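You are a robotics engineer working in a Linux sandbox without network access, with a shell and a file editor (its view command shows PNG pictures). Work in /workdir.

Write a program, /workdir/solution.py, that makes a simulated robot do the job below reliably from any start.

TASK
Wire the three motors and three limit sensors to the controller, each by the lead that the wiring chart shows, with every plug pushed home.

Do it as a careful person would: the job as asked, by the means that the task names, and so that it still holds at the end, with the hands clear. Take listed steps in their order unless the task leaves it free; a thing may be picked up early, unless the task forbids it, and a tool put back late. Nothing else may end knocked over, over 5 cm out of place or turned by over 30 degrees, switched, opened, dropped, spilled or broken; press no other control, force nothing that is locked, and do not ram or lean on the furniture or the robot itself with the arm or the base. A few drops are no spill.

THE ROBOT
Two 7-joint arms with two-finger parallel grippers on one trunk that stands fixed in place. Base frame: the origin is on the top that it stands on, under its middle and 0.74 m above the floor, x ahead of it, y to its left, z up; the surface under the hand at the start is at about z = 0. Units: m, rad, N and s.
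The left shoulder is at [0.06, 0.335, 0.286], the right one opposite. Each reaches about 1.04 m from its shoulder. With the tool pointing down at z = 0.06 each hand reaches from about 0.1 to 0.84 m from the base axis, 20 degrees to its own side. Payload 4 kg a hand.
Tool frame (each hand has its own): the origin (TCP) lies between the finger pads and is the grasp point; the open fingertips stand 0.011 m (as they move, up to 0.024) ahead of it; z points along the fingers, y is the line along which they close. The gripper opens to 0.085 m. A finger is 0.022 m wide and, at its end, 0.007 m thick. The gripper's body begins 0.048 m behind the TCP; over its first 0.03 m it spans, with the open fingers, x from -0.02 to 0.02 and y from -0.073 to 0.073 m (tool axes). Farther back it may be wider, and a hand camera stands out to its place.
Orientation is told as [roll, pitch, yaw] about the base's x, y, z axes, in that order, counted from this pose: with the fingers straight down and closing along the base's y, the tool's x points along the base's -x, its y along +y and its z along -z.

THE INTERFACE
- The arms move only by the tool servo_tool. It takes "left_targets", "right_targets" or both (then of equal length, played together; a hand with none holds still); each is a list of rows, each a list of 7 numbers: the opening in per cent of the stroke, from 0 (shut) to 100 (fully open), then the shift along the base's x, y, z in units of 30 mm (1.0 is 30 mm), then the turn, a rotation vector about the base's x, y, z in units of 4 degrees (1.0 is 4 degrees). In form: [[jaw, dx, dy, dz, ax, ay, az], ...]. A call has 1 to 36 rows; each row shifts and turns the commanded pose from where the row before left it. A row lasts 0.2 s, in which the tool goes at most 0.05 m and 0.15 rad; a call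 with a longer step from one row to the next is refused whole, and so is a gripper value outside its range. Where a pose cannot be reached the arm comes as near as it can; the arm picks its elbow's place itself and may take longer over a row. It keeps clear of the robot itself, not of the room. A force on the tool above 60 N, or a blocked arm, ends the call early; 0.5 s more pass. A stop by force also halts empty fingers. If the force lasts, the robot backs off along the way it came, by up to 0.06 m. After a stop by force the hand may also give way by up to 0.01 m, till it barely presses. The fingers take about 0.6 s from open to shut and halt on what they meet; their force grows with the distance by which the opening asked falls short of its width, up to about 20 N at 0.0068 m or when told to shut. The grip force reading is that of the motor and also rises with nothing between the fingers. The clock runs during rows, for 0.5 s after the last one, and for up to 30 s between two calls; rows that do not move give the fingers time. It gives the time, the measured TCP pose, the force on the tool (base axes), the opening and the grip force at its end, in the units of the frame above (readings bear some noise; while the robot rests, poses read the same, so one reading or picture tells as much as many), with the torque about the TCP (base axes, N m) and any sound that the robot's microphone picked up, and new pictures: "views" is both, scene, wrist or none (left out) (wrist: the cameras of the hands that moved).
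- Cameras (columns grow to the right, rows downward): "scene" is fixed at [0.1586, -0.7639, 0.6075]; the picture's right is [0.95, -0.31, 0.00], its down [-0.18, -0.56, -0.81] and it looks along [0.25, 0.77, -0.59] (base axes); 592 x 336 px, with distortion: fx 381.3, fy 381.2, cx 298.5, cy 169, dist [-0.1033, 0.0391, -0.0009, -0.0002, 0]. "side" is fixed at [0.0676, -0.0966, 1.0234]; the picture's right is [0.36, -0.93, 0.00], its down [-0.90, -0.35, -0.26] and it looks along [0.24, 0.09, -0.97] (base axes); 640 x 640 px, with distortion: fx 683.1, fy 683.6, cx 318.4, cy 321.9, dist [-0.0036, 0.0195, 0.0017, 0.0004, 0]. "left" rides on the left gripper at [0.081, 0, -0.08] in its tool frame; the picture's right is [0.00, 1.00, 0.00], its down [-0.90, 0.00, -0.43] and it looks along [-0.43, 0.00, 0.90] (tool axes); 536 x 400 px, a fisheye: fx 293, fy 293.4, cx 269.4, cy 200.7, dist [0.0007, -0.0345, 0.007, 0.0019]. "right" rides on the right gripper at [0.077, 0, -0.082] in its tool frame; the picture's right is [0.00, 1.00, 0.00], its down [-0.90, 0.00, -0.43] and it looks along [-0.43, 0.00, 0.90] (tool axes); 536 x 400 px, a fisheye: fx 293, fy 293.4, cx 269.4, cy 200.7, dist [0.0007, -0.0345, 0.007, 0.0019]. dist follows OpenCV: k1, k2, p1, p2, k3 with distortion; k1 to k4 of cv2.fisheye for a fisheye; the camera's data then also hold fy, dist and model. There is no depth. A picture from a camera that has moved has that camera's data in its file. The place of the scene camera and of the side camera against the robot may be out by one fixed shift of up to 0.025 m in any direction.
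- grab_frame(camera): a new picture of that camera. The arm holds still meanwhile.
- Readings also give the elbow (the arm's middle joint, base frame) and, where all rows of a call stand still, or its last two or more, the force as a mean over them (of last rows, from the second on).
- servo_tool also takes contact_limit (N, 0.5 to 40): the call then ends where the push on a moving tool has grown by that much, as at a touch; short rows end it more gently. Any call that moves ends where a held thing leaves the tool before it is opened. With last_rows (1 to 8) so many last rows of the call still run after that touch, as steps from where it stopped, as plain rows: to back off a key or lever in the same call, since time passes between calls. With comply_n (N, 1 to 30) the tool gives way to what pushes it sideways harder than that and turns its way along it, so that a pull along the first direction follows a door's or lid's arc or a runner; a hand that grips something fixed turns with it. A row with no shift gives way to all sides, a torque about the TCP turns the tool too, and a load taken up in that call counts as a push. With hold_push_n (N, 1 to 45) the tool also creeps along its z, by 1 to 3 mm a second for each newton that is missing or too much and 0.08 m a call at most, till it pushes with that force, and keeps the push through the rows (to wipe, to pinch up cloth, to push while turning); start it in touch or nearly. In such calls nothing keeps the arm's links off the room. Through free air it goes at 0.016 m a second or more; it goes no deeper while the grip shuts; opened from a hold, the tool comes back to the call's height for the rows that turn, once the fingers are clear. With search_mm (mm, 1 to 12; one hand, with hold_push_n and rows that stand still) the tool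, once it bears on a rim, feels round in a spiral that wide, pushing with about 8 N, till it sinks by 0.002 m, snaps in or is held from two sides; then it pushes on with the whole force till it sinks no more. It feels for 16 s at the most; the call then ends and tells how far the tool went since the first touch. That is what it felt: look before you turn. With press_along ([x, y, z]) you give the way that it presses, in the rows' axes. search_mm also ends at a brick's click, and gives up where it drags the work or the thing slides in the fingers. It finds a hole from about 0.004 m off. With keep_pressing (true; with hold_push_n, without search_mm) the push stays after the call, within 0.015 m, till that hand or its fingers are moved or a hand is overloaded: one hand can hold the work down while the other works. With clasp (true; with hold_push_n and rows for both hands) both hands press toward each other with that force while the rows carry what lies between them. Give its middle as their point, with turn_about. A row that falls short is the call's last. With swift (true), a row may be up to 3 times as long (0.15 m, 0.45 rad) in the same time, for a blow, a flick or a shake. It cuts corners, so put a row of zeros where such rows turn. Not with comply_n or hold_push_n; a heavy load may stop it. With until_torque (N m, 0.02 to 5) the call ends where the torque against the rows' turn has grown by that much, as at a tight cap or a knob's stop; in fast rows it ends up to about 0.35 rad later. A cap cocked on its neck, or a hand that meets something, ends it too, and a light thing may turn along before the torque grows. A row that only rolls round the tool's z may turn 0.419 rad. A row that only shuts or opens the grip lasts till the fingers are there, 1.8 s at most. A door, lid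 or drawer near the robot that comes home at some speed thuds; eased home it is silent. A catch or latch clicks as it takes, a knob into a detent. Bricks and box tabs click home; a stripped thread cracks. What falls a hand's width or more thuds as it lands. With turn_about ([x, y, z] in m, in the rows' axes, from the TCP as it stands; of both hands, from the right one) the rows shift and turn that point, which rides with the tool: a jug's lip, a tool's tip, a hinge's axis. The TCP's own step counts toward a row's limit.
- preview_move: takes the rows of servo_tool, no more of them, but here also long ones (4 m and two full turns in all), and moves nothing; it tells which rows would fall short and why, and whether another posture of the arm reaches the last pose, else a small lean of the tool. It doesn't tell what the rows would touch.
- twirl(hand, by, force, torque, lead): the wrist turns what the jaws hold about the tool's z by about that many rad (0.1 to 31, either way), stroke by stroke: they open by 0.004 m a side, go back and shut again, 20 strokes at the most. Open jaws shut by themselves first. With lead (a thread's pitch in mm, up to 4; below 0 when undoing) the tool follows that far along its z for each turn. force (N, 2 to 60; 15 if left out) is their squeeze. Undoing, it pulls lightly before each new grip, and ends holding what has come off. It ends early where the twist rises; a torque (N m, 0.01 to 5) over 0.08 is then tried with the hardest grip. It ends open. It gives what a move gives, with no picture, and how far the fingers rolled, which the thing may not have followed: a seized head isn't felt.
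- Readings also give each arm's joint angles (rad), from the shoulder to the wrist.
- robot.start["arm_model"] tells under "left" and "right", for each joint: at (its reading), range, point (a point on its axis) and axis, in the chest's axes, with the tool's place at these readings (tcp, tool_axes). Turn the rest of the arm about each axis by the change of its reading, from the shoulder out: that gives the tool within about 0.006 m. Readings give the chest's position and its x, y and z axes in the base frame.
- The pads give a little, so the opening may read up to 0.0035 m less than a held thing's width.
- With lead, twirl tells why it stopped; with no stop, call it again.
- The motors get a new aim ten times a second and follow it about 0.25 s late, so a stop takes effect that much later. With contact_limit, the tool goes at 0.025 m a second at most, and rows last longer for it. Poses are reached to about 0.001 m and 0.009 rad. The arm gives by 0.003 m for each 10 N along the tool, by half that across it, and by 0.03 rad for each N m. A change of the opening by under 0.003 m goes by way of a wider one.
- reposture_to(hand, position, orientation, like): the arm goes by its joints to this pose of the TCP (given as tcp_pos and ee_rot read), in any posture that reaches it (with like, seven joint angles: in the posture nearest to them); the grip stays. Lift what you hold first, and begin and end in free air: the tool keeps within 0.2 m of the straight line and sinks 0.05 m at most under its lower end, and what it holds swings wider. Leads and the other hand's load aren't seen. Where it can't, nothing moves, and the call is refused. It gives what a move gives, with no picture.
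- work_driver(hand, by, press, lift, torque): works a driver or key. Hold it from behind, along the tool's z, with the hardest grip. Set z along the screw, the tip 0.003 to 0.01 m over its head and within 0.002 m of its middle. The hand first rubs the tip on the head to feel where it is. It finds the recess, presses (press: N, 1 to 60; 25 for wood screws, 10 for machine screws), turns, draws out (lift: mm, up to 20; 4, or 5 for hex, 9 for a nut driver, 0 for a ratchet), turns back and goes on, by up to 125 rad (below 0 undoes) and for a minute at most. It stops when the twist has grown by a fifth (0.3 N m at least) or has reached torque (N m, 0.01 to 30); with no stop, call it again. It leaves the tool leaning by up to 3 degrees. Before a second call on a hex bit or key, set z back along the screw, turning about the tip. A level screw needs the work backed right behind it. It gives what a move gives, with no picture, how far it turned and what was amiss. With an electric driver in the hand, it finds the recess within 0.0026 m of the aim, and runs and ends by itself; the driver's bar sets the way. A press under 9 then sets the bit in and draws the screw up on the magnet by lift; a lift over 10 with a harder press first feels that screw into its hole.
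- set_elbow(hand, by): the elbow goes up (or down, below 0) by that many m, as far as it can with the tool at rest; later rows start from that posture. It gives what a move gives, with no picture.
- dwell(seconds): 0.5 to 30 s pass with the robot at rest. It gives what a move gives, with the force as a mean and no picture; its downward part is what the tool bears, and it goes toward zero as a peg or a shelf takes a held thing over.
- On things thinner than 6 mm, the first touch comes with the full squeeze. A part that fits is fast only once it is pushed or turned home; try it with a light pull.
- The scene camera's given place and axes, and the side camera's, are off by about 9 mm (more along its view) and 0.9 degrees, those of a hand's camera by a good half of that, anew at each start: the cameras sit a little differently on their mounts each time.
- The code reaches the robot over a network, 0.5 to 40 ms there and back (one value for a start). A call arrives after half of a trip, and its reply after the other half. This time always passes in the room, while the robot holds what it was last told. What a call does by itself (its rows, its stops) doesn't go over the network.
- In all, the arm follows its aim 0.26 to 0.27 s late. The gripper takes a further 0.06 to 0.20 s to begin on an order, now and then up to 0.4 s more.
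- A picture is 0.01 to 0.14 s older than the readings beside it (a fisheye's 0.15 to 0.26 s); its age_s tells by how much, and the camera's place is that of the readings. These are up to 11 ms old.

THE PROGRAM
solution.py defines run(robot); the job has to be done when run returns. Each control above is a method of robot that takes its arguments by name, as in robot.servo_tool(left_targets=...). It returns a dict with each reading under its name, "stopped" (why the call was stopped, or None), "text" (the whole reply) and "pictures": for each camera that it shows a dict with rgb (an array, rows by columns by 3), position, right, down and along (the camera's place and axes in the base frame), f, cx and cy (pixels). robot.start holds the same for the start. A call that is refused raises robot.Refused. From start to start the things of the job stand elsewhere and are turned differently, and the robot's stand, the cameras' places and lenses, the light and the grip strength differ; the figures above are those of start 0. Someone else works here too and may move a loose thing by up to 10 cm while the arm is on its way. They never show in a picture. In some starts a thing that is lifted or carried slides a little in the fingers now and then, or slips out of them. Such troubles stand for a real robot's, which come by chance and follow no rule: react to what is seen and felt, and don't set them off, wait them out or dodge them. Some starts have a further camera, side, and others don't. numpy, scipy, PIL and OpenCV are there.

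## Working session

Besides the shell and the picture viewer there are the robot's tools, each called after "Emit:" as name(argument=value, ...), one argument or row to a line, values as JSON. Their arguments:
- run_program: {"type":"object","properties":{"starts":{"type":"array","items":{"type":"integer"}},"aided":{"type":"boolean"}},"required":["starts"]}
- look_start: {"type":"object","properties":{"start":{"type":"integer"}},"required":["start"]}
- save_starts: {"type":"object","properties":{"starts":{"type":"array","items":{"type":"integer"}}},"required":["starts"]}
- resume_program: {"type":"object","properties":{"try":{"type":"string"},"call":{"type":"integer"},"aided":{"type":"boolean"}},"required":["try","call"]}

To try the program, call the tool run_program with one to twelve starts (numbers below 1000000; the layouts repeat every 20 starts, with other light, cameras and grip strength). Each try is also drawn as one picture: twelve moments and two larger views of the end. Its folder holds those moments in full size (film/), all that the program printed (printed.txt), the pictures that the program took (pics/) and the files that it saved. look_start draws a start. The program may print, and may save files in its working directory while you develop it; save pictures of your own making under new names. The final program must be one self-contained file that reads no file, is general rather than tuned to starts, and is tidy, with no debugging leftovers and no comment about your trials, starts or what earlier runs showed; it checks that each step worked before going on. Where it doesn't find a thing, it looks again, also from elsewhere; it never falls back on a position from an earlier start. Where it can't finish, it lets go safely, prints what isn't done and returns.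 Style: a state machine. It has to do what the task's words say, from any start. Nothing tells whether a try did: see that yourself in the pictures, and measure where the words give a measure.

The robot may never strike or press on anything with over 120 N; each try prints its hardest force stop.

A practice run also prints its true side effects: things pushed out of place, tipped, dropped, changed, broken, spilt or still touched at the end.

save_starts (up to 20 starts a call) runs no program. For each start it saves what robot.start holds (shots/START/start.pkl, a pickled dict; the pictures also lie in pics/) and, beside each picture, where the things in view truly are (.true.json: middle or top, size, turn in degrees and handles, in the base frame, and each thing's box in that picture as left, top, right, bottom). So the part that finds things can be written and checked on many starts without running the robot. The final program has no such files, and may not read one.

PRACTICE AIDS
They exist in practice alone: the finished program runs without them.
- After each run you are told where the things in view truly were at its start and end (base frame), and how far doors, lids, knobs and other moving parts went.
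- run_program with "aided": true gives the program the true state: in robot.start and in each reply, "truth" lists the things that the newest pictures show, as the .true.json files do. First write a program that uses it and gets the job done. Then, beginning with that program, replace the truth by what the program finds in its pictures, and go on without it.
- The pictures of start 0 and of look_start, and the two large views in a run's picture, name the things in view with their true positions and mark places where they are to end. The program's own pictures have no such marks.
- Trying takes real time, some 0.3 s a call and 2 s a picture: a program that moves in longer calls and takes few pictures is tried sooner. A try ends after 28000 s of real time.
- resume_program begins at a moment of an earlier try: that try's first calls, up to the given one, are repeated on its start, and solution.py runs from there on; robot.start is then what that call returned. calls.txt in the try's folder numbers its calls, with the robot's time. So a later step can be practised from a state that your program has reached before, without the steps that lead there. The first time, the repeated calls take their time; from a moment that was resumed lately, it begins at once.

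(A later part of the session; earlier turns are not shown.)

```bash
cd /workdir; cat src/80_job.py
```

```text
# ---------------------------------------------------------------- the state machine

class State(Enum):
    (FIND_DEVICES, CALIBRATE, READ_CHART, SURVEY, CHOOSE, RAKE, APPROACH, GRASP, UNPLUG, HOIST, PUT_DOWN, CARRY,
     INSERT, PUSH_HOME, RELEASE, PRESS_AGAIN, VERIFY, RECOVER, PARK, DONE) = range(20)


class Wiring:
    """Each state is a method of the same name, which returns the next state or raises a Hitch."""
    WITH_PLUG = (State.APPROACH, State.GRASP, State.UNPLUG, State.HOIST, State.PUT_DOWN, State.CARRY, State.INSERT,
                 State.PUSH_HOME, State.RELEASE)
    MOST_HITCHES, MOST_PUSHES = 60, 2
    LEEWAY = 0.011          # the fingers open by so much to let go
    PULL = 4                # N; half of what draws a plug out of its socket
    SHORT = 0.0009          # a plug that is seen to stand out farther is pushed again

    def __init__(self, robot):
        self.readings = dict(robot.start)
        self.left, self.right = (Hand(robot, name, self.readings) for name in HANDS)
        self.left.other, self.right.other = self.right, self.left
        self.hand = self.right                  # the one at work; the other one is parked
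        self.first_views = [self.left.view(), self.right.view()]
        between = (self.left.pose.p + self.right.pose.p) / 2
        self.set_room(0.45, between[1], max(self.left.pose.p[1], self.left.arm.shoulder[1]) + 0.08)      # till more is seen
        self.bench = self.plan = None
        self.grip = None                        # the held plug's pose in the tool frame
        self.gaps, self.doubts = {}, []         # by socket, as seen since something was last moved; sockets to look at
        self.unpressed = list(SOCKETS)          # their plugs still get a last push
        self.hitches, self.pushes = Counter(), Counter()

    def run(self, state):
        while state is not State.DONE:
            try:
                dbg("STATE", state.name)  #DEV
                state = getattr(self, state.name.lower())()
            except Exception as hitch:      # whatever the fault, the hands have to end safe
                if not isinstance(hitch, Hitch): print(_tb.format_exc())  #DEV
                print(f"{state.name}: {hitch}")
                state = self.after_hitch(state)
        undone = [f"{socket.name} ({'not seen to be home' if socket in self.room.filled else 'no plug'})"
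                  for socket in SOCKETS if not self.is_home(socket)]
        print(f"Not done: {', '.join(undone)}." if undone else "All twelve plugs are home.")

    def after_hitch(self, state):
        self.hitches[state] += 1
        if state is State.PARK:
            return State.DONE
        if self.bench is None:
            return state if self.hitches[state] < 3 else State.PARK
        if sum(self.hitches.values()) > self.MOST_HITCHES:
            return State.PARK
        if state in self.WITH_PLUG:
            self.bench.note_trouble(self.plug)
        if state is State.PUT_DOWN and not self.plan.move.summits:
            self.grip = None
        return State.SURVEY if state is State.RECOVER else State.RECOVER

    # ---- what the states share

    @property
    def plug(self):
        return self.plan.move.plug

    @property
    def goal(self):
        return self.plan.move.goals[0]

    def redirect(self, **changes):
        self.plan = self.plan._replace(move=self.plan.move._replace(**changes))

    def is_home(self, socket):
        gap = self.gaps.get(socket)
        return gap is not None and gap < (self.SHORT if self.pushes[socket] < self.MOST_PUSHES else 2 * self.SHORT)

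    def set_room(self, face, middle, edge):
        columns = [hand.arm.shoulder[:2] for hand in (self.left, self.right)]
        self.room = self.left.room = self.right.room = Room(face, middle, edge, columns)

    def use(self, hand):
        if hand is not self.hand:
            self.hand.park()
            self.hand = hand
        return hand

    def look_from(self, *poses, opening=STROKE / 3):
        """A view from the first of these poses that a hand can reach, or None."""
        for hand, pose in product((self.hand, self.hand.other), poses):
            if hand.ways([pose], opening) and self.use(hand).go_to([pose], opening):
                return hand.look()
        return None

    def hitch(self, what):
        return Hitch(f"the {self.plug.colour} plug {what}")

    def hover(self, distance, or_other_hand=False):
        """Brings the hand above the plug in work."""
        grasp = self.plan.grasp
        if not self.use(self.plan.hand).go_to([backed(grasp.pose, distance)] + self.plan.poses[1:], grasp.opening, self.plan.wrist):
            plan = or_other_hand and self.bench.plan_move(self.plan.move, self.bench.grasps.get(self.plug, []), [self.hand.other])
            if not plan:
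                raise self.hitch("is out of reach")
            self.plan = plan
            self.hover(distance)

    def measure_grip(self, spread, doubt):
        """Finds the plug between the fingers. Tells whether it is still there."""
        sight, kind = Sight(self.hand.look(), self.room), self.plug.kind
        if not self.hand.holds:
            return False
        pose, score = fit_plug([sight], self.plug.colour, kind, self.hand.pose @ self.grip,
                               [spread, 0.0006, spread, 0, 30 * spread, 0.01], [doubt, 0.001, doubt, 1, 50 * doubt, 0.02])
        grip = self.hand.pose.inverse() @ pose
        dbg("grip", round(score, 2), self.hand.width, "change", six(self.grip.inverse() @ grip), "is", six(Pose(-FINGERTIP * EZ, TOOL_DOWN).inverse() @ grip), sights=[sight], plug=self.plug._replace(pose=pose))  #DEV
        if score > 0.35:
            self.grip = grip
        return score > 0.35

    def path_to(self, pose):
        """The hand's poses that take the held plug to above a pose."""
        path = (lay_path(self.goal.pivot, pose) if self.plan.move.summits
                else carry_path(self.hand.pose @ self.grip, pose, self.goal.pivot, self.room.face))
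        return [self.hand.eased(pose @ self.grip.inverse()) for pose in path]

    def delivery(self):
        """The hand's poses that take the held plug to its goal."""
        if self.goal.socket:
            return [*self.path_to(self.inserted(-0.007) @ self.grip), self.inserted(self.plug.kind.tip_length)]
        down = self.goal.pose.shifted(0.002 * EZ) @ self.grip.inverse()
        down = down.shifted(max(0.003 - lowest_point(down, self.plug.kind.width + self.LEEWAY), 0) * EZ)
        return [*self.path_to(self.goal.pose), down.shifted(0.015 * EZ), down]

    def guard(self):
        """Where the lead may be caught, a move is slow and stops at a pull."""
        return {"contact_limit": self.PULL} if self.bench.may_snag(self.plug.colour) else {}

    def tip(self, share=1.0):
        """A pose on the held plug's metal tip, in the tool frame."""
        return self.grip @ Pose((BODY_LENGTH / 2 + share * self.plug.kind.tip_length) * EX, np.eye(3))

    def depth(self):
        """How far the held plug's tip is beyond the sockets' plane."""
        return (self.hand.row.inverse() @ self.hand.pose @ self.tip()).p[0]

    def inserted(self, depth, pitch=0.0):
        """The hand's pose with the plug's tip so deep in its socket (or before it, below 0)."""
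        return self.hand.row @ Pose([depth, self.goal.socket.offset, -SOCKET_PLAY], turn(1, pitch)) @ self.tip().inverse()

    def find_refuge(self, rolls=(0,)):
        """Makes a place near by the held plug's goal, at one of these rolls. Tells whether there is one."""
        hand = self.hand
        for goal in self.bench.refuges(self.plug.colour, hand.pose @ self.grip, self.goal.pivot, rolls):
            self.redirect(goals=[goal], summits=[])
            if np.isfinite(hand.strain(hand.q[None], [hand.pose, *self.delivery()], hand.width)[0]):
                return True
        return False

    def let_go(self, distance=0.035):
        """Opens the fingers a little and backs away."""
        self.hand.glide(opening=min(self.hand.width + self.LEEWAY, STROKE), rest=4)
        self.grip = None
        self.hand.move(backed(self.hand.pose, distance))

    def rise(self):
        """Lifts the empty hand. It opens wide where there is room, since a twisted plug can stay wedged in it."""
        pose, wide = self.hand.pose, 0.06
        opening = wide if self.room.hand_gap(pose.p, pose.R, wide) > 0.003 else None
        self.hand.glide(backed(pose, max(0.11 - pose.p[2], 0)), opening=opening, step=0.015)

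    def plan_push(self, socket, gap):
        """Plans to take hold of a plug in its socket. Tells whether a hand can."""
        self.plan = self.bench.plan_seated(socket, gap, (self.hand, self.hand.other))
        if self.plan:
            self.gaps = {}
        return self.plan is not None

    def seat_gap(self, sight, socket):
        """How far the socket's plug stands out from home; None where it is not seen there."""
        home, colour = seat(self.hand.row, socket), self.bench.chart[socket.line]
        pose, score = fit_plug([sight], colour, socket.kind, home, [0.003, 0.0006, 0, 0, 0, 0.01], [0.02, 0.001, 1, 1, 1, 0.02])
        dbg("seat", socket.name, round(score, 2), six(home.inverse() @ pose), sights=[sight], plug=Plug(colour, socket.kind, pose))  #DEV
        return home.p[0] - pose.p[0] if score > 0.4 else None

    # ---- the states that get ready

    def find_devices(self):
        """Looks for the row of devices from where the hands start, and if need be from places between them."""
        rows = [find_row(view) for view in self.first_views]
        for aside in (0, 0.12, -0.12, 0.25, -0.25):
            if max(rows)[0] < 0.7:
                view = self.look_from(hand_pose([0.42, self.room.middle + aside, 0.34]), opening=STROKE)
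                rows += [find_row(view)] if view else []
        score, face, middle = max(rows)
        if score < 0.62:
            raise Hitch("the controller is not to be seen")
        end = middle + ROW_SPAN[1]
        edge = min(find_table_edge(self.first_views[0], (face, middle)) or end + 0.1, end + 0.14)
        dbg("row", score, face, middle, edge)  #DEV
        self.set_room(face, middle, edge)
        if self.left.pose.p[1] > edge - 0.11:
            self.left.move(self.left.pose.shifted(-0.08 * EY))      # away from the wall
        self.left.parked, self.right.parked = self.left.q, self.right.q
        self.hand = self.left if middle > 0.1 else self.right
        return State.CALIBRATE

    def calibrate(self):
        """Each hand looks at the sockets from three sides."""
        room = self.room
        for hand in [hand for hand in (self.hand.other, self.hand) if hand.row is None]:
            y, pictures = np.clip(0.3 * hand.arm.shoulder[1], room.middle - 0.22, room.middle + 0.05), []
            for back, turned in ((0.06, 35), (0.08, 22), (0.05, 15)):
                poses = [hand_pose([room.face - back, y - 0.04 * side, 0.08 + 0.02 * abs(side)], side * turned * DEG, 12 * DEG)
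                         for side in (-1, 0, 1)]
                if hand.row is None and self.use(hand).go_to(poses, STROKE):
                    pictures += [hand.look(pose).picture for pose in poses]
                    hand.row, hand.mount = calibrate(pictures, room) or (None, hand.mount)
            if hand.row is None:
                raise Hitch(f"the {hand.name} camera does not make out the sockets")
            dbg("calibrated", hand.name, six(hand.row), six(hand.mount))  #DEV
        self.set_room(*self.hand.row.p[:2], room.edge)
        return State.READ_CHART

    def read_chart(self):
        for back, aside, height, tilt in ((0.02, 0, 0.2, 30), (0, 0.02, 0.33, 10), (0.03, 0.02, 0.25, 35)):
            pose = hand_pose([self.room.face - back, self.room.middle + aside, height], 0, tilt * DEG)
            view = self.look_from(pose, opening=STROKE)
            chart = view and read_chart(view, self.room)
            if chart:
                print("The chart shows:", ", ".join(f"{s.name} {chart[s.line]}" for s in SOCKETS if not s.on_controller))
                self.bench = Bench(self.room, chart)
                return State.SURVEY
        raise Hitch("the chart cannot be read")

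    # ---- the states that decide

    def survey(self):
        """Looks at the leads from above, and from elsewhere while some are missing."""
        room, bench, table = self.room, self.bench, None
        sought = bench.wanted()
        if not sought:
            self.doubts = [socket for socket in SOCKETS if socket not in self.gaps]
            return State.PRESS_AGAIN if self.unpressed else State.VERIFY if self.doubts else State.PARK
        for back, aside, height, tilt in ((0.17, 0, 0.35, 0), (0.12, 0.17, 0.22, 0), (0.12, -0.17, 0.22, 0),
                                          (0.19, 0.15, 0.26, -22), (0.19, -0.15, 0.26, -22)):
            place = [room.face - back, room.middle + aside, height]
            view = sought and self.look_from(*[hand_pose(place, yaw * DEG, tilt * DEG) for yaw in (0, 15, -15)])
            if view:
                sight = Sight(view, room)
                table = table or Table(sight)
                table.add(sight, {colour: bench.kinds[colour] for colour in sought})
                bench.update(table)
                dbg("survey", [(c[0], round(arc_lengths(l.line)[-1], 2), sum(p is not None for p in l.plugs), "".join(o[0] for o in l.covers)) for c, l in bench.leads.items()], survey=sight, leads=bench.leads.values())  #DEV
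                self.doubts = [socket for socket in SOCKETS if socket not in self.gaps
                               and table.shows_plug(bench.chart[socket.line], seat(room.row, socket)) != (socket in room.filled)]
                if self.doubts:
                    return State.VERIFY
                sought = bench.missing()
        if table is None:
            raise Hitch("neither hand gets a view of the table")
        return State.CHOOSE

    def choose(self):
        self.plan = self.bench.next_plan((self.hand, self.hand.other))
        if self.plan is None:
            self.bench.note_impasse()
            self.gaps, self.doubts = {}, SOCKETS
            return State.VERIFY
        self.gaps = {}
        dbg("plan", self.plan.hand.name, round(self.plan.cost, 1), plan=self.plan)  #DEV
        return State.RAKE if isinstance(self.plan.move, Stroke) else State.APPROACH

    def press_again(self):
        """Once all is wired, each plug gets a last push: the other leads may have tugged at it."""
        socket = self.unpressed.pop()
        return State.APPROACH if socket in self.room.filled and self.plan_push(socket, 0) else State.SURVEY

    def verify(self):
        """Looks at the sockets in doubt from near by, and takes up a plug that is not quite home."""
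        room = self.room
        for socket, yaw in product(self.doubts, (0, 25, -25)):
            if self.is_home(socket) or (yaw and socket not in room.filled and self.gaps.get(socket) is None):
                continue
            group = SOCKETS[SOCKETS.index(socket) // 3 * 3:][:3]
            place = seat(room.row, socket if yaw else group[1]).p + [-0.02, 0, 0.1]
            view = self.look_from(hand_pose(place, yaw * DEG, 10 * DEG), opening=STROKE)
            for other in [other for other in group if view and not self.is_home(other)]:
                gap = self.seat_gap(Sight(view, room), other)
                if gap is not None or other is socket:
                    self.gaps[other] = self.gaps.get(other) if gap is None else gap
        for socket in self.doubts:
            if self.gaps.setdefault(socket, None) is None and socket in room.filled:
                print(f"{socket.name}: its plug has come out")
                room.filled.remove(socket)
        room.filled |= {socket for socket, gap in self.gaps.items() if gap is not None}
        for socket, gap in self.gaps.items():
            if gap is not None and gap >= self.SHORT and self.pushes[socket] < self.MOST_PUSHES:
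                self.pushes[socket] += 1
                if self.plan_push(socket, gap):
                    return State.APPROACH
        return State.SURVEY

    # ---- the states that handle a lead

    def rake(self):
        """Sets the shut fingers down behind a cable and draws it aside."""
        hand, (above, down, end, _) = self.use(self.plan.hand), self.plan.poses
        self.bench.shifts[self.plan.move.colour] += 1
        self.bench.troubles.append((self.plan.move.colour, self.plan.move.spot.p[:2]))
        if not hand.go_to(self.plan.poses, 0):
            raise Hitch("the arm finds no way to the cable")
        hand.move(backed(down, 0.02), rest=2)
        hand.settle(backed(down, 0.02), 0.001)
        touched = hand.glide(down.shifted(-0.002 * EZ), step=0.0025, contact_limit=2.5)
        dbg("rake down", touched, six(down.inverse() @ hand.pose), lowest_point(hand.pose, 0), self.readings[hand.name + "_wrist_force"])  #DEV
        guard = {"contact_limit": 1.5 * self.PULL} if self.room.filled else {}
        hand.glide(hand.pose.shifted(end.p - down.p), step=0.005, hold_push_n=2, press_along=[0, 0, -1], **guard)
        dbg("raked", six(end.inverse() @ hand.pose), self.readings[hand.name + "_wrist_force"])  #DEV
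        hand.move(hand.pose.shifted(0.05 * EZ))
        return State.SURVEY

    def approach(self):
        """Looks at the plug from two heights, and fits the grasp to what is seen. It may lie propped on a cable."""
        sights = []
        for distance, spread in ((FAR_HOVER, [0.004, 0.004, 0, 0, 0, 0.1]), (NEAR_HOVER, [0.003, 0.003, 0.002, 0.05, 0.06, 0.08])):
            self.hover(distance, or_other_hand=not sights)
            sights.append(Sight(self.hand.look(), self.room))
            pose, score = fit_plug(sights, self.plug.colour, self.plug.kind, self.plug.pose, spread)
            if score < 0.65:
                loose = fit_plug(sights, self.plug.colour, self.plug.kind, pose, [0.005, 0.005, 0.008, 0.2, 0.3, 0.15], rounds=12)
                dbg("loose", round(score, 2), round(loose[1], 2), six(loose[0]))  #DEV
                if loose[1] > score + 0.1 and loose[0].p[2] > 0.004:
                    pose, score = loose
            dbg("close", round(score, 2), six(self.plug.pose.inverse() @ pose), six(pose), sights=sights, plug=self.plug._replace(pose=pose))  #DEV
            if score < 0.42:
                raise self.hitch("is not where it was seen")
            move = self.plan.move._replace(plug=self.plug._replace(pose=pose))
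            plan = self.bench.plan_move(move, grasps(move.plug, sights[0], self.room), [self.hand])
            if plan is None:
                self.bench.note_trouble(self.plug)
                raise self.hitch("cannot be taken as it lies")
            self.plan = plan
        return State.GRASP

    def grasp(self):
        hand, grasp, kind, pose = self.hand, self.plan.grasp, self.plug.kind, laid(self.plug)
        self.hover(NEAR_HOVER)
        hand.settle(backed(grasp.pose, NEAR_HOVER), 0.0008)
        touched = hand.glide(grasp.pose, step=0.0028, rest=1, contact_limit=4)
        dbg("down", round(grasp.cost, 1), grasp.opening, six(pose.inverse() @ grasp.pose @ Pose(FINGERTIP * EZ, TOOL_DOWN)), "err", six(grasp.pose.inverse() @ hand.pose), "low", lowest_point(hand.pose, hand.width), bool(touched))  #DEV
        if touched and hand.pose.apply(FINGERTIP * EZ)[2] > pose.p[2] + kind.height / 2 - 0.002:
            raise self.hitch("has something in the fingers' way")
        hand.glide(opening=0, rest=3)
        local = hand.pose.inverse() @ pose
        self.grip = Pose(local.p * [1, 0, 1], turn(1, np.arctan2(-local.R[2, 0], local.R[0, 0])))
        dbg("shut", hand.width, self.readings[hand.name + "_wrist_force"], self.readings[hand.name + "_gripper_force"])  #DEV
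        if not kind.height - 0.002 < hand.width < kind.width + 0.0022 or not self.measure_grip(0.0015, 0.001):
            self.let_go()
            raise self.hitch("is not squarely in the fingers")
        if self.plan.move.source:
            return State.UNPLUG if self.plan.move.summits else State.PUSH_HOME
        if kind is BLADE and hand.width < (kind.width + kind.height) / 2:
            return self.tip_over()
        return State.HOIST if self.plan.move.summits else State.CARRY

    def tip_over(self):
        """A flat plug that lies on its side is laid down rolled; a loose lead as a whole, so that it is not twisted."""
        colour = self.plug.colour
        print(f"The {colour} plug lies on its side, and is tipped over.")
        self.bench.failures[colour] += 1
        rolls = np.array([60, -60, 50, -50]) * DEG * (-1) ** self.bench.failures[colour]
        if self.plan.move.summits:
            self.redirect(goals=self.bench.parkings(colour, rolls[:2]))
            return State.HOIST
        if not self.find_refuge(rolls):
            raise self.hitch("cannot be tipped over here")
        return State.PUT_DOWN

    def unplug(self):
        print(f"{self.plan.move.source.name}: the {self.plug.colour} lead is unplugged, to be laid anew")
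        self.bench.failures[self.plug.colour] += 1
        self.hand.move(self.hand.pose.shifted(-0.025 * EX), step=0.004)
        if not self.measure_grip(0.003, 0.003):
            raise self.hitch("has left the fingers")
        return State.HOIST

    def hoist(self):
        """Lifts the lead till it hangs free, and takes it to where its tail is to lie."""
        hand, goals, (low, top) = self.hand, self.plan.move.goals, self.plan.poses[-2:]
        caught = hand.glide(low, top, step=0.025, contact_limit=self.PULL)
        dbg("hoisted", bool(caught), six(hand.pose), hand.width, self.readings[hand.name + "_wrist_force"])  #DEV
        for goal in goals[:24] if not caught and hand.holds else ():
            self.redirect(goals=[goal])
            if hand.travel(self.delivery(), 0, step=0.025, **self.guard()):
                hand.move(rest=4)
                self.bench.tails.append((self.plug.colour, goal.pivot))
                dbg("aimed", self.plug.colour, goal is goals[0], goal.socket and goal.socket.name, goal.pivot, six(hand.pose))  #DEV
                return State.CARRY if goal.socket else State.PUT_DOWN
        if hand.holds and hand.can_serve([low], 0):
            hand.move(low, step=0.025)
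        raise self.hitch("cannot be lifted clear")

    def put_down(self):
        *path, down = self.delivery()
        self.bench.shifts[self.plug.colour] += bool(self.plan.move.summits)
        self.hand.move(*path, step=0.025, **self.guard())
        self.hand.glide(down, step=0.003, contact_limit=3)
        self.let_go(0.018)
        self.rise()
        return State.SURVEY

    def carry(self):
        self.hand.move(*self.delivery()[:-1], step=0.025, **self.guard())
        if not self.measure_grip(0.003, 0.002):
            raise self.hitch("has left the fingers")
        return State.INSERT

    def insert(self):
        """Presses the plug's tip into the opening, feeling for it. The push tips the hand forward a little."""
        hand, kind = self.hand, self.plug.kind
        for search in (4, 6, 8):
            home = self.inserted(kind.tip_length)
            if self.room.hand_gap(home.p, home.R, kind.width) < 0.001:
                break
            hand.move(self.inserted(-0.005, -1.5 * DEG))
            hand.settle(self.inserted(-0.004, -1.5 * DEG), 0.0007)
            aim = hand.pose  #DEV
            hand.glide(rest=5, hold_push_n=14, press_along=hand.row.R[:, 0].tolist(), search_mm=search)
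            dbg("pressed", "snap" in self.readings["text"], "depth", round(self.depth() * 1000, 1), "moved", six(Pose(hand.pose.p - aim.p, hand.pose.R @ aim.R.T)), self.readings[hand.name + "_wrist_force"])  #DEV
            if not self.measure_grip(0.003, 0.003):
                break
            if self.depth() > 0.003:
                return State.PUSH_HOME
            hand.move(hand.pose.shifted(-(self.depth() + 0.008) * EX))
        raise self.hitch("does not go in")

    def push_home(self):
        """Straightens the plug about its tip and pushes, rocking it a little so that it cannot jam, till it sinks no more."""
        hand, pivot, along = self.hand, self.tip(0.5), self.hand.row.R[:, 0].tolist()
        for _ in range(3):
            before = self.depth()
            poses = [Pose((hand.pose @ pivot).p, hand.row.R @ turn(1, pitch * DEG)) @ pivot.inverse()
                     for pitch in (0, 0, 0, 0, 1.5, 1.5, -3, -3, -3, 0)]
            dbg("straighten", round(self.depth() * 1000, 1), six(hand.pose.inverse() @ poses[0]))  #DEV
            hand.glide(poses[0], step=0.002, rest=1)
            dbg("straight", round(self.depth() * 1000, 1), self.readings[self.hand.name + "_wrist_force"])  #DEV
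            hand.glide(*poses[1:], rest=2, hold_push_n=19, press_along=along)
            dbg("pushed", round(self.depth() * 1000, 1), six(self.hand.pose), self.readings[self.hand.name + "_wrist_force"])  #DEV
            hand.glide(rest=4, hold_push_n=1, press_along=along)
            dbg("eased", round(self.depth() * 1000, 1), six(self.hand.pose), self.readings[self.hand.name + "_wrist_force"])  #DEV
            if self.depth() < before + 0.0015:
                break
        return State.RELEASE

    def release(self):
        socket = self.goal.socket
        self.let_go()
        self.room.filled.add(socket)
        gap = self.seat_gap(Sight(self.hand.look(), self.room), socket)
        if gap is None or gap >= self.SHORT:
            self.bench.failures[self.plug.colour] += 1
            self.doubts = [socket]
            return State.VERIFY
        print(f"{socket.name}: {self.plug.colour} plug in")
        return State.SURVEY

    # ---- the states that wind up

    def recover(self):
        """Gets the hand empty and up. A plug that is still held is laid down near by."""
        hand = self.hand
        if self.grip is not None and hand.holds:
            hand.glide(hand.pose.shifted(min(self.room.face - 0.035 - (hand.pose @ self.grip).p[0], 0) * EX))
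            if self.find_refuge():
                return State.PUT_DOWN
        if hand.holds:
            hand.glide(hand.pose.shifted(min(0.02 - lowest_point(hand.pose, hand.width), 0) * EZ), contact_limit=3)
        if hand.opening == 0:
            self.let_go()
        self.rise()
        return State.SURVEY

    def park(self):
        if self.hand.opening == 0:
            self.let_go()
        self.hand.park()
        return State.DONE


def run(robot):
    Wiring(robot).run(State.FIND_DEVICES)
```

```bash
cd /workdir; cat src/10_head.py src/20_row.py
```

```text
"""Wires three motors and three limit sensors to the controller, as the wiring chart shows.

The hand cameras are calibrated on the sockets and the chart is read. Then one plug after the
other is found, picked up, measured in the fingers, pushed home and checked. A plug that cannot
be taken where it lies is first moved to a better place. Lengths are in m, angles in rad.
"""
from collections import Counter, namedtuple
from enum import Enum
from itertools import permutations, product

import cv2
import numpy as np
from scipy.ndimage import maximum_filter1d
from scipy.optimize import least_squares
from scipy.sparse import csr_matrix
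from scipy.sparse.csgraph import dijkstra
from scipy.spatial import cKDTree
from scipy.spatial.transform import Rotation

DEG = np.pi / 180
EX, EY, EZ = np.eye(3)
HANDS = ("left", "right")

# The two kinds of plug: a coloured body with a metal tip in front and a black boot behind.
PlugKind = namedtuple("PlugKind", "width height tip_length cable")
BLADE = PlugKind(width=0.018, height=0.016, tip_length=0.013, cable=0.006)
PIN = PlugKind(width=0.014, height=0.014, tip_length=0.010, cable=0.0045)
BODY_LENGTH, BOOT_LENGTH, CABLE_LENGTH = 0.032, 0.010, 0.35
BOOT_WIDTHS = (0.0098, 0.0066)
TINTS = {"red": (2, 0.62), "yellow": (46, 0.75), "green": (131, 0.54), "blue": (222, 0.62), "purple": (279, 0.45)}
COLOURS = (*TINTS, "white")     # a tint is a hue in degrees and a saturation

# The sockets lie in one upright plane that faces the robot. Offsets run along y from the
# controller's middle; greys are those of the face, the rim and the opening; line is the chart's.
Socket = namedtuple("Socket", "name offset kind greys line on_controller")
MOTOR_GREYS, CONTROLLER_GREYS, SENSOR_GREYS = (40, 110, 27), (68, 135, 32), (140, 140, 45)
SOCKETS = (
    [Socket(f"{a} MOTOR", 0.297 - 0.066 * i, BLADE, MOTOR_GREYS, i, False) for i, a in enumerate("XYZ")]
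    + [Socket(f"MOTORS {a}", 0.1 - 0.04 * i, BLADE, CONTROLLER_GREYS, i, True) for i, a in enumerate("XYZ")]
    + [Socket(f"LIMITS {a}", -0.02 - 0.04 * i, PIN, CONTROLLER_GREYS, 3 + i, True) for i, a in enumerate("XYZ")]
    + [Socket(f"{a} LIMIT", -0.167 - 0.06 * i, PIN, SENSOR_GREYS, 3 + i, False) for i, a in enumerate("XYZ")]
)
SOCKET_HEIGHT, DEVICE_HEIGHT, DEVICE_DEPTH = 0.033, 0.078, 0.06
SOCKET_PLAY = 0.0007        # a plug rests so far below its opening's middle
ROW_SPAN = (-0.312, 0.327)
CHART_FOOT, CHART_LEAN = 0.083, 30 * DEG        # the chart's board stands behind the devices
CHART_TOP_LINE, CHART_PITCH = 0.253, 0.0315     # measured up along the board

STROKE = 0.085
FINGER_THICKNESS, FINGER_WIDTH = 0.007, 0.022
FINGERTIP = 0.0238          # ahead of the TCP, at the openings that the plugs need
TOOL_DOWN = np.diag([-1.0, 1.0, -1.0])
JOINT_SPEED = 0.35          # rad/s, when the arm goes by its joints


# ---------------------------------------------------------------- geometry

def turn(axis, angle):
    """Rotation matrices about a base axis (0, 1 or 2), for one angle or an array of them."""
    c, s = np.cos(angle), np.sin(angle)
    i, j = (axis + 1) % 3, (axis + 2) % 3
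    m = np.zeros(np.shape(angle) + (3, 3))
    m[..., axis, axis], m[..., i, i], m[..., j, j], m[..., j, i], m[..., i, j] = 1, c, c, s, -s
    return m


def attitude(yaw=0.0, pitch=0.0, roll=0.0):
    return turn(2, yaw) @ turn(1, pitch) @ turn(0, roll)


def rotvec(matrix):
    return Rotation.from_matrix(matrix).as_rotvec()


def from_rotvec(vector):
    return Rotation.from_rotvec(vector).as_matrix()


def wrap(angle):
    return (angle + np.pi) % (2 * np.pi) - np.pi


def norm(v):
    return np.linalg.norm(v, axis=-1)


def ramp(value, start, end):
    """0 up to the start, 1 from the end on."""
    return np.clip((value - start) / (end - start), 0, 1)


def unit(v):
    return v / np.maximum(norm(v), 1e-12)[..., None]


class Pose:
    """A place p and axes R (columns)."""

    def __init__(self, p, R):
        self.p, self.R = np.array(p, float), np.array(R, float)

    def __matmul__(self, other):
        return Pose(self.p + self.R @ other.p, self.R @ other.R)

    def inverse(self):
        return Pose(-self.R.T @ self.p, self.R.T)

    def shifted(self, shift):
        return Pose(self.p + shift, self.R)

    def apply(self, points):
        return np.asarray(points) @ self.R.T + self.p

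    @property
    def yaw(self):
        return np.arctan2(self.R[1, 0], self.R[0, 0])


def hand_pose(p, yaw=0.0, tilt=0.0, roll=0.0):
    """The fingers point down, and by tilt ahead; the camera trails behind."""
    return Pose(p, attitude(yaw, -tilt, roll) @ TOOL_DOWN)


def seat(row, socket):
    """The pose of a plug that is home in a socket."""
    return row @ Pose([-BODY_LENGTH / 2, socket.offset, 0], np.eye(3))


class View:
    """One picture of a hand camera (a fisheye) with the pose it was taken from."""

    def __init__(self, picture, pose=None):
        self.picture, self.rgb = picture, np.ascontiguousarray(picture["rgb"][..., :3])
        self.pose = pose or self.stated_pose(picture)
        self.focal = np.array([picture["f"], picture.get("fy", picture["f"])])
        self.centre = np.array([picture["cx"], picture["cy"]])
        self.lens = np.r_[np.asarray(picture["dist"], float)[3::-1], 1.0]

    @staticmethod
    def stated_pose(picture):
        u, _, v = np.linalg.svd(np.array([picture["right"], picture["down"], picture["along"]]).T)
        return Pose(picture["position"], u @ v)

    def project(self, points):
        q = (np.asarray(points) - self.pose.p) @ self.pose.R
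        r = np.hypot(q[..., 0], q[..., 1]) + 1e-12
        angle = np.minimum(np.arctan2(r, q[..., 2]), 1.6)
        return q[..., :2] * (angle * np.polyval(self.lens, angle ** 2) / r)[..., None] * self.focal + self.centre

    def rays(self, pixels):
        m = (np.asarray(pixels, float) - self.centre) / self.focal
        angle = d = norm(m) + 1e-12
        for _ in range(6):
            angle = d / np.polyval(self.lens, angle ** 2)
        return np.concatenate([m * (np.sin(angle) / d)[..., None], np.cos(angle)[..., None]], -1) @ self.pose.R.T

    def on_level(self, pixels, z):
        rays = self.rays(pixels)
        return self.pose.p + rays * ((z - self.pose.p[2]) / np.minimum(rays[..., 2], -1e-3))[..., None]

    def inside(self, pixels, border=4):
        height, width = self.rgb.shape[:2]
        u, v = pixels[..., 0], pixels[..., 1]
        return ((u > border) & (u < width - border) & (v > border) & (v < height - border)
                & (norm((pixels - self.centre) / self.focal) < 1.01))

    def sample(self, points, image=None):
        """The image's values where a 2-D array of points is seen."""
        pixels = self.project(points).astype(np.float32)
        return cv2.remap(self.rgb if image is None else image, pixels[..., 0], pixels[..., 1], cv2.INTER_LINEAR)


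def grid(origin, across, down, columns, rows):
    return (np.asarray(origin, float) + np.arange(columns)[None, :, None] * across
            + np.arange(rows)[:, None, None] * down)


def best_match(scores):
    """Column and row (with fractions) and height of the highest score; None at the border."""
    row, column = np.unravel_index(scores.argmax(), scores.shape)
    if not (0 < row < scores.shape[0] - 1 and 0 < column < scores.shape[1] - 1):
        return None

    def vertex(a, b, c):
        return (a - c) / (2 * (a - 2 * b + c) - 1e-9)
    return (column + vertex(*scores[row, column - 1:column + 2]),
            row + vertex(*scores[row - 1:row + 2, column]), scores[row, column])


def correlate(image, template):
    return cv2.matchTemplate(image.astype(np.float32), template.astype(np.float32), cv2.TM_CCOEFF_NORMED)


# ---------------------------------------------------------------- the row of devices

def find_row(view):
    """Where the controller's middle meets the sockets' plane, from above: (score, x, y)."""
    step = 0.002
    x, y = np.meshgrid(0.075 - step * np.arange(46), 0.35 - step * np.arange(255), indexing="ij")
    on_row = (x > 0) & (x < DEVICE_DEPTH - 0.004)
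    controller = on_row & (abs(y) < 0.122)
    motors = on_row & np.any([abs(y - s.offset) < 0.028 for s in SOCKETS[:3]], axis=0)
    origin = np.array([0.75, view.pose.p[1] + 0.55, DEVICE_HEIGHT])
    points = grid(origin, -step * EY, -step * EX, 550, 250)
    seen = view.inside(view.project(points))
    logs = np.log(view.sample(points) + 8.0)
    logs[~seen] = np.median(logs[seen], axis=0)
    warmth = logs[..., 0] - logs[..., 1:].mean(-1)
    warmth = np.clip(warmth - np.median(warmth), -0.4, 0.15)
    brightness = np.clip(logs.mean(-1) - np.median(logs), -0.6, 0.3)
    match = best_match(0.7 * correlate(warmth, 0.3 * motors - controller)
                       + 0.3 * correlate(brightness, 0.5 * motors - controller))
    if match is None:
        return 0.0, 0.0, 0.0
    return match[2], origin[0] - step * match[1] - x[0, 0], origin[1] - step * match[0] - y[0, 0]


def find_table_edge(view, row):
    """The y of the table's left edge, beyond which a wall may stand; None where none is seen."""
    step = 0.002
    points = grid([row[0] + 0.15, row[1] + ROW_SPAN[1] + 0.06, 0], step * EY, -step * EX, 150, 150)
    logs = cv2.GaussianBlur(np.log(view.sample(points) + 8.0), (0, 0), 1.5)
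    seen = view.inside(view.project(points), 8)
    change = np.median(np.where(seen[:, 6:] & seen[:, :-6], norm(logs[:, 6:] - logs[:, :-6]), 0), axis=0)
    if change.max() < 0.08:
        return None
    return points[0, 3 + np.argmax(change > 0.6 * change.max()), 1]


PATCH_STEP = 0.00025


def socket_template(socket, blur):
    half = np.array([40, 32] if socket.kind is BLADE else [28, 28])
    y, z = np.meshgrid(*[(np.arange(8 * h + 4) - 4 * h - 1.5) * PATCH_STEP / 4 for h in half])
    outside = np.maximum(abs(y) - 0.0063, abs(z) - 0.0043) if socket.kind is BLADE else np.hypot(y, z) - 0.00305
    face, rim, opening = socket.greys
    fine = np.where(outside < 0, opening, np.where(outside < 0.001, rim, face)).astype(np.float32)
    return cv2.GaussianBlur(cv2.resize(fine, tuple(2 * half + 1), interpolation=cv2.INTER_AREA), (0, 0), blur)


def find_socket(view, socket, place, reach):
    """The pixel at which an empty socket is seen within reach of a place, or None."""
    if not view.inside(view.project(place), 20) or unit(place - view.pose.p)[0] < 0.42:
        return None
    margin, matches = int(reach / PATCH_STEP), []
    for blur in (1.5, 3.0, 4.5):
        template = socket_template(socket, blur)
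        rows, columns = np.array(template.shape) + 2 * margin
        corner = place + np.array([0, columns - 1, rows - 1]) * PATCH_STEP / 2
        patch = view.sample(grid(corner, -PATCH_STEP * EY, -PATCH_STEP * EZ, columns, rows)).mean(-1)
        matches.append(best_match(correlate(patch, template)) or (0, 0, 0))
    column, row, score = max(matches, key=lambda match: match[2])
    return view.project(place - np.array([0, column - margin, row - margin]) * PATCH_STEP) if score > 0.8 else None


def calibrate(pictures, room):
    """The row's pose and the error of a camera's mount, from pictures of the sockets; None if they don't agree."""
    def unpack(v):
        return Pose([room.face, room.middle, SOCKET_HEIGHT] + v[:3], turn(2, v[3])), Pose(v[4:7], from_rotvec(v[7:]))

    def predict(v):
        row, mount = unpack(v)
        return row.apply([s.offset * EY for s in SOCKETS]), [View(p, View.stated_pose(p) @ mount) for p in pictures]

    def misfit(v):
        places, views = predict(v)
        return np.array([views[i].project(places[k]) - pixel for i, k, pixel in seen])
    doubt = np.array([0.02, 0.02, 0.0003, 0.003] + [0.005] * 3 + [0.01] * 3)
    v = np.zeros(10)
    for reach in (0.016, 0.006, 0.003):
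        places, views = predict(v)
        seen = [(i, k, find_socket(view, socket, places[k], reach))
                for i, view in enumerate(views) for k, socket in enumerate(SOCKETS)]
        seen = [sighting for sighting in seen if sighting[2] is not None]
        if len(seen) < 6:
            return None
        v = least_squares(lambda v: np.r_[misfit(v).ravel() / 0.4, v / doubt], v, loss="soft_l1", x_scale=doubt).x
    agreeing = np.bincount([i for i, _, _ in seen], norm(misfit(v)) < 1.0)
    return unpack(v) if np.sum(agreeing >= 2) >= 3 else None
```

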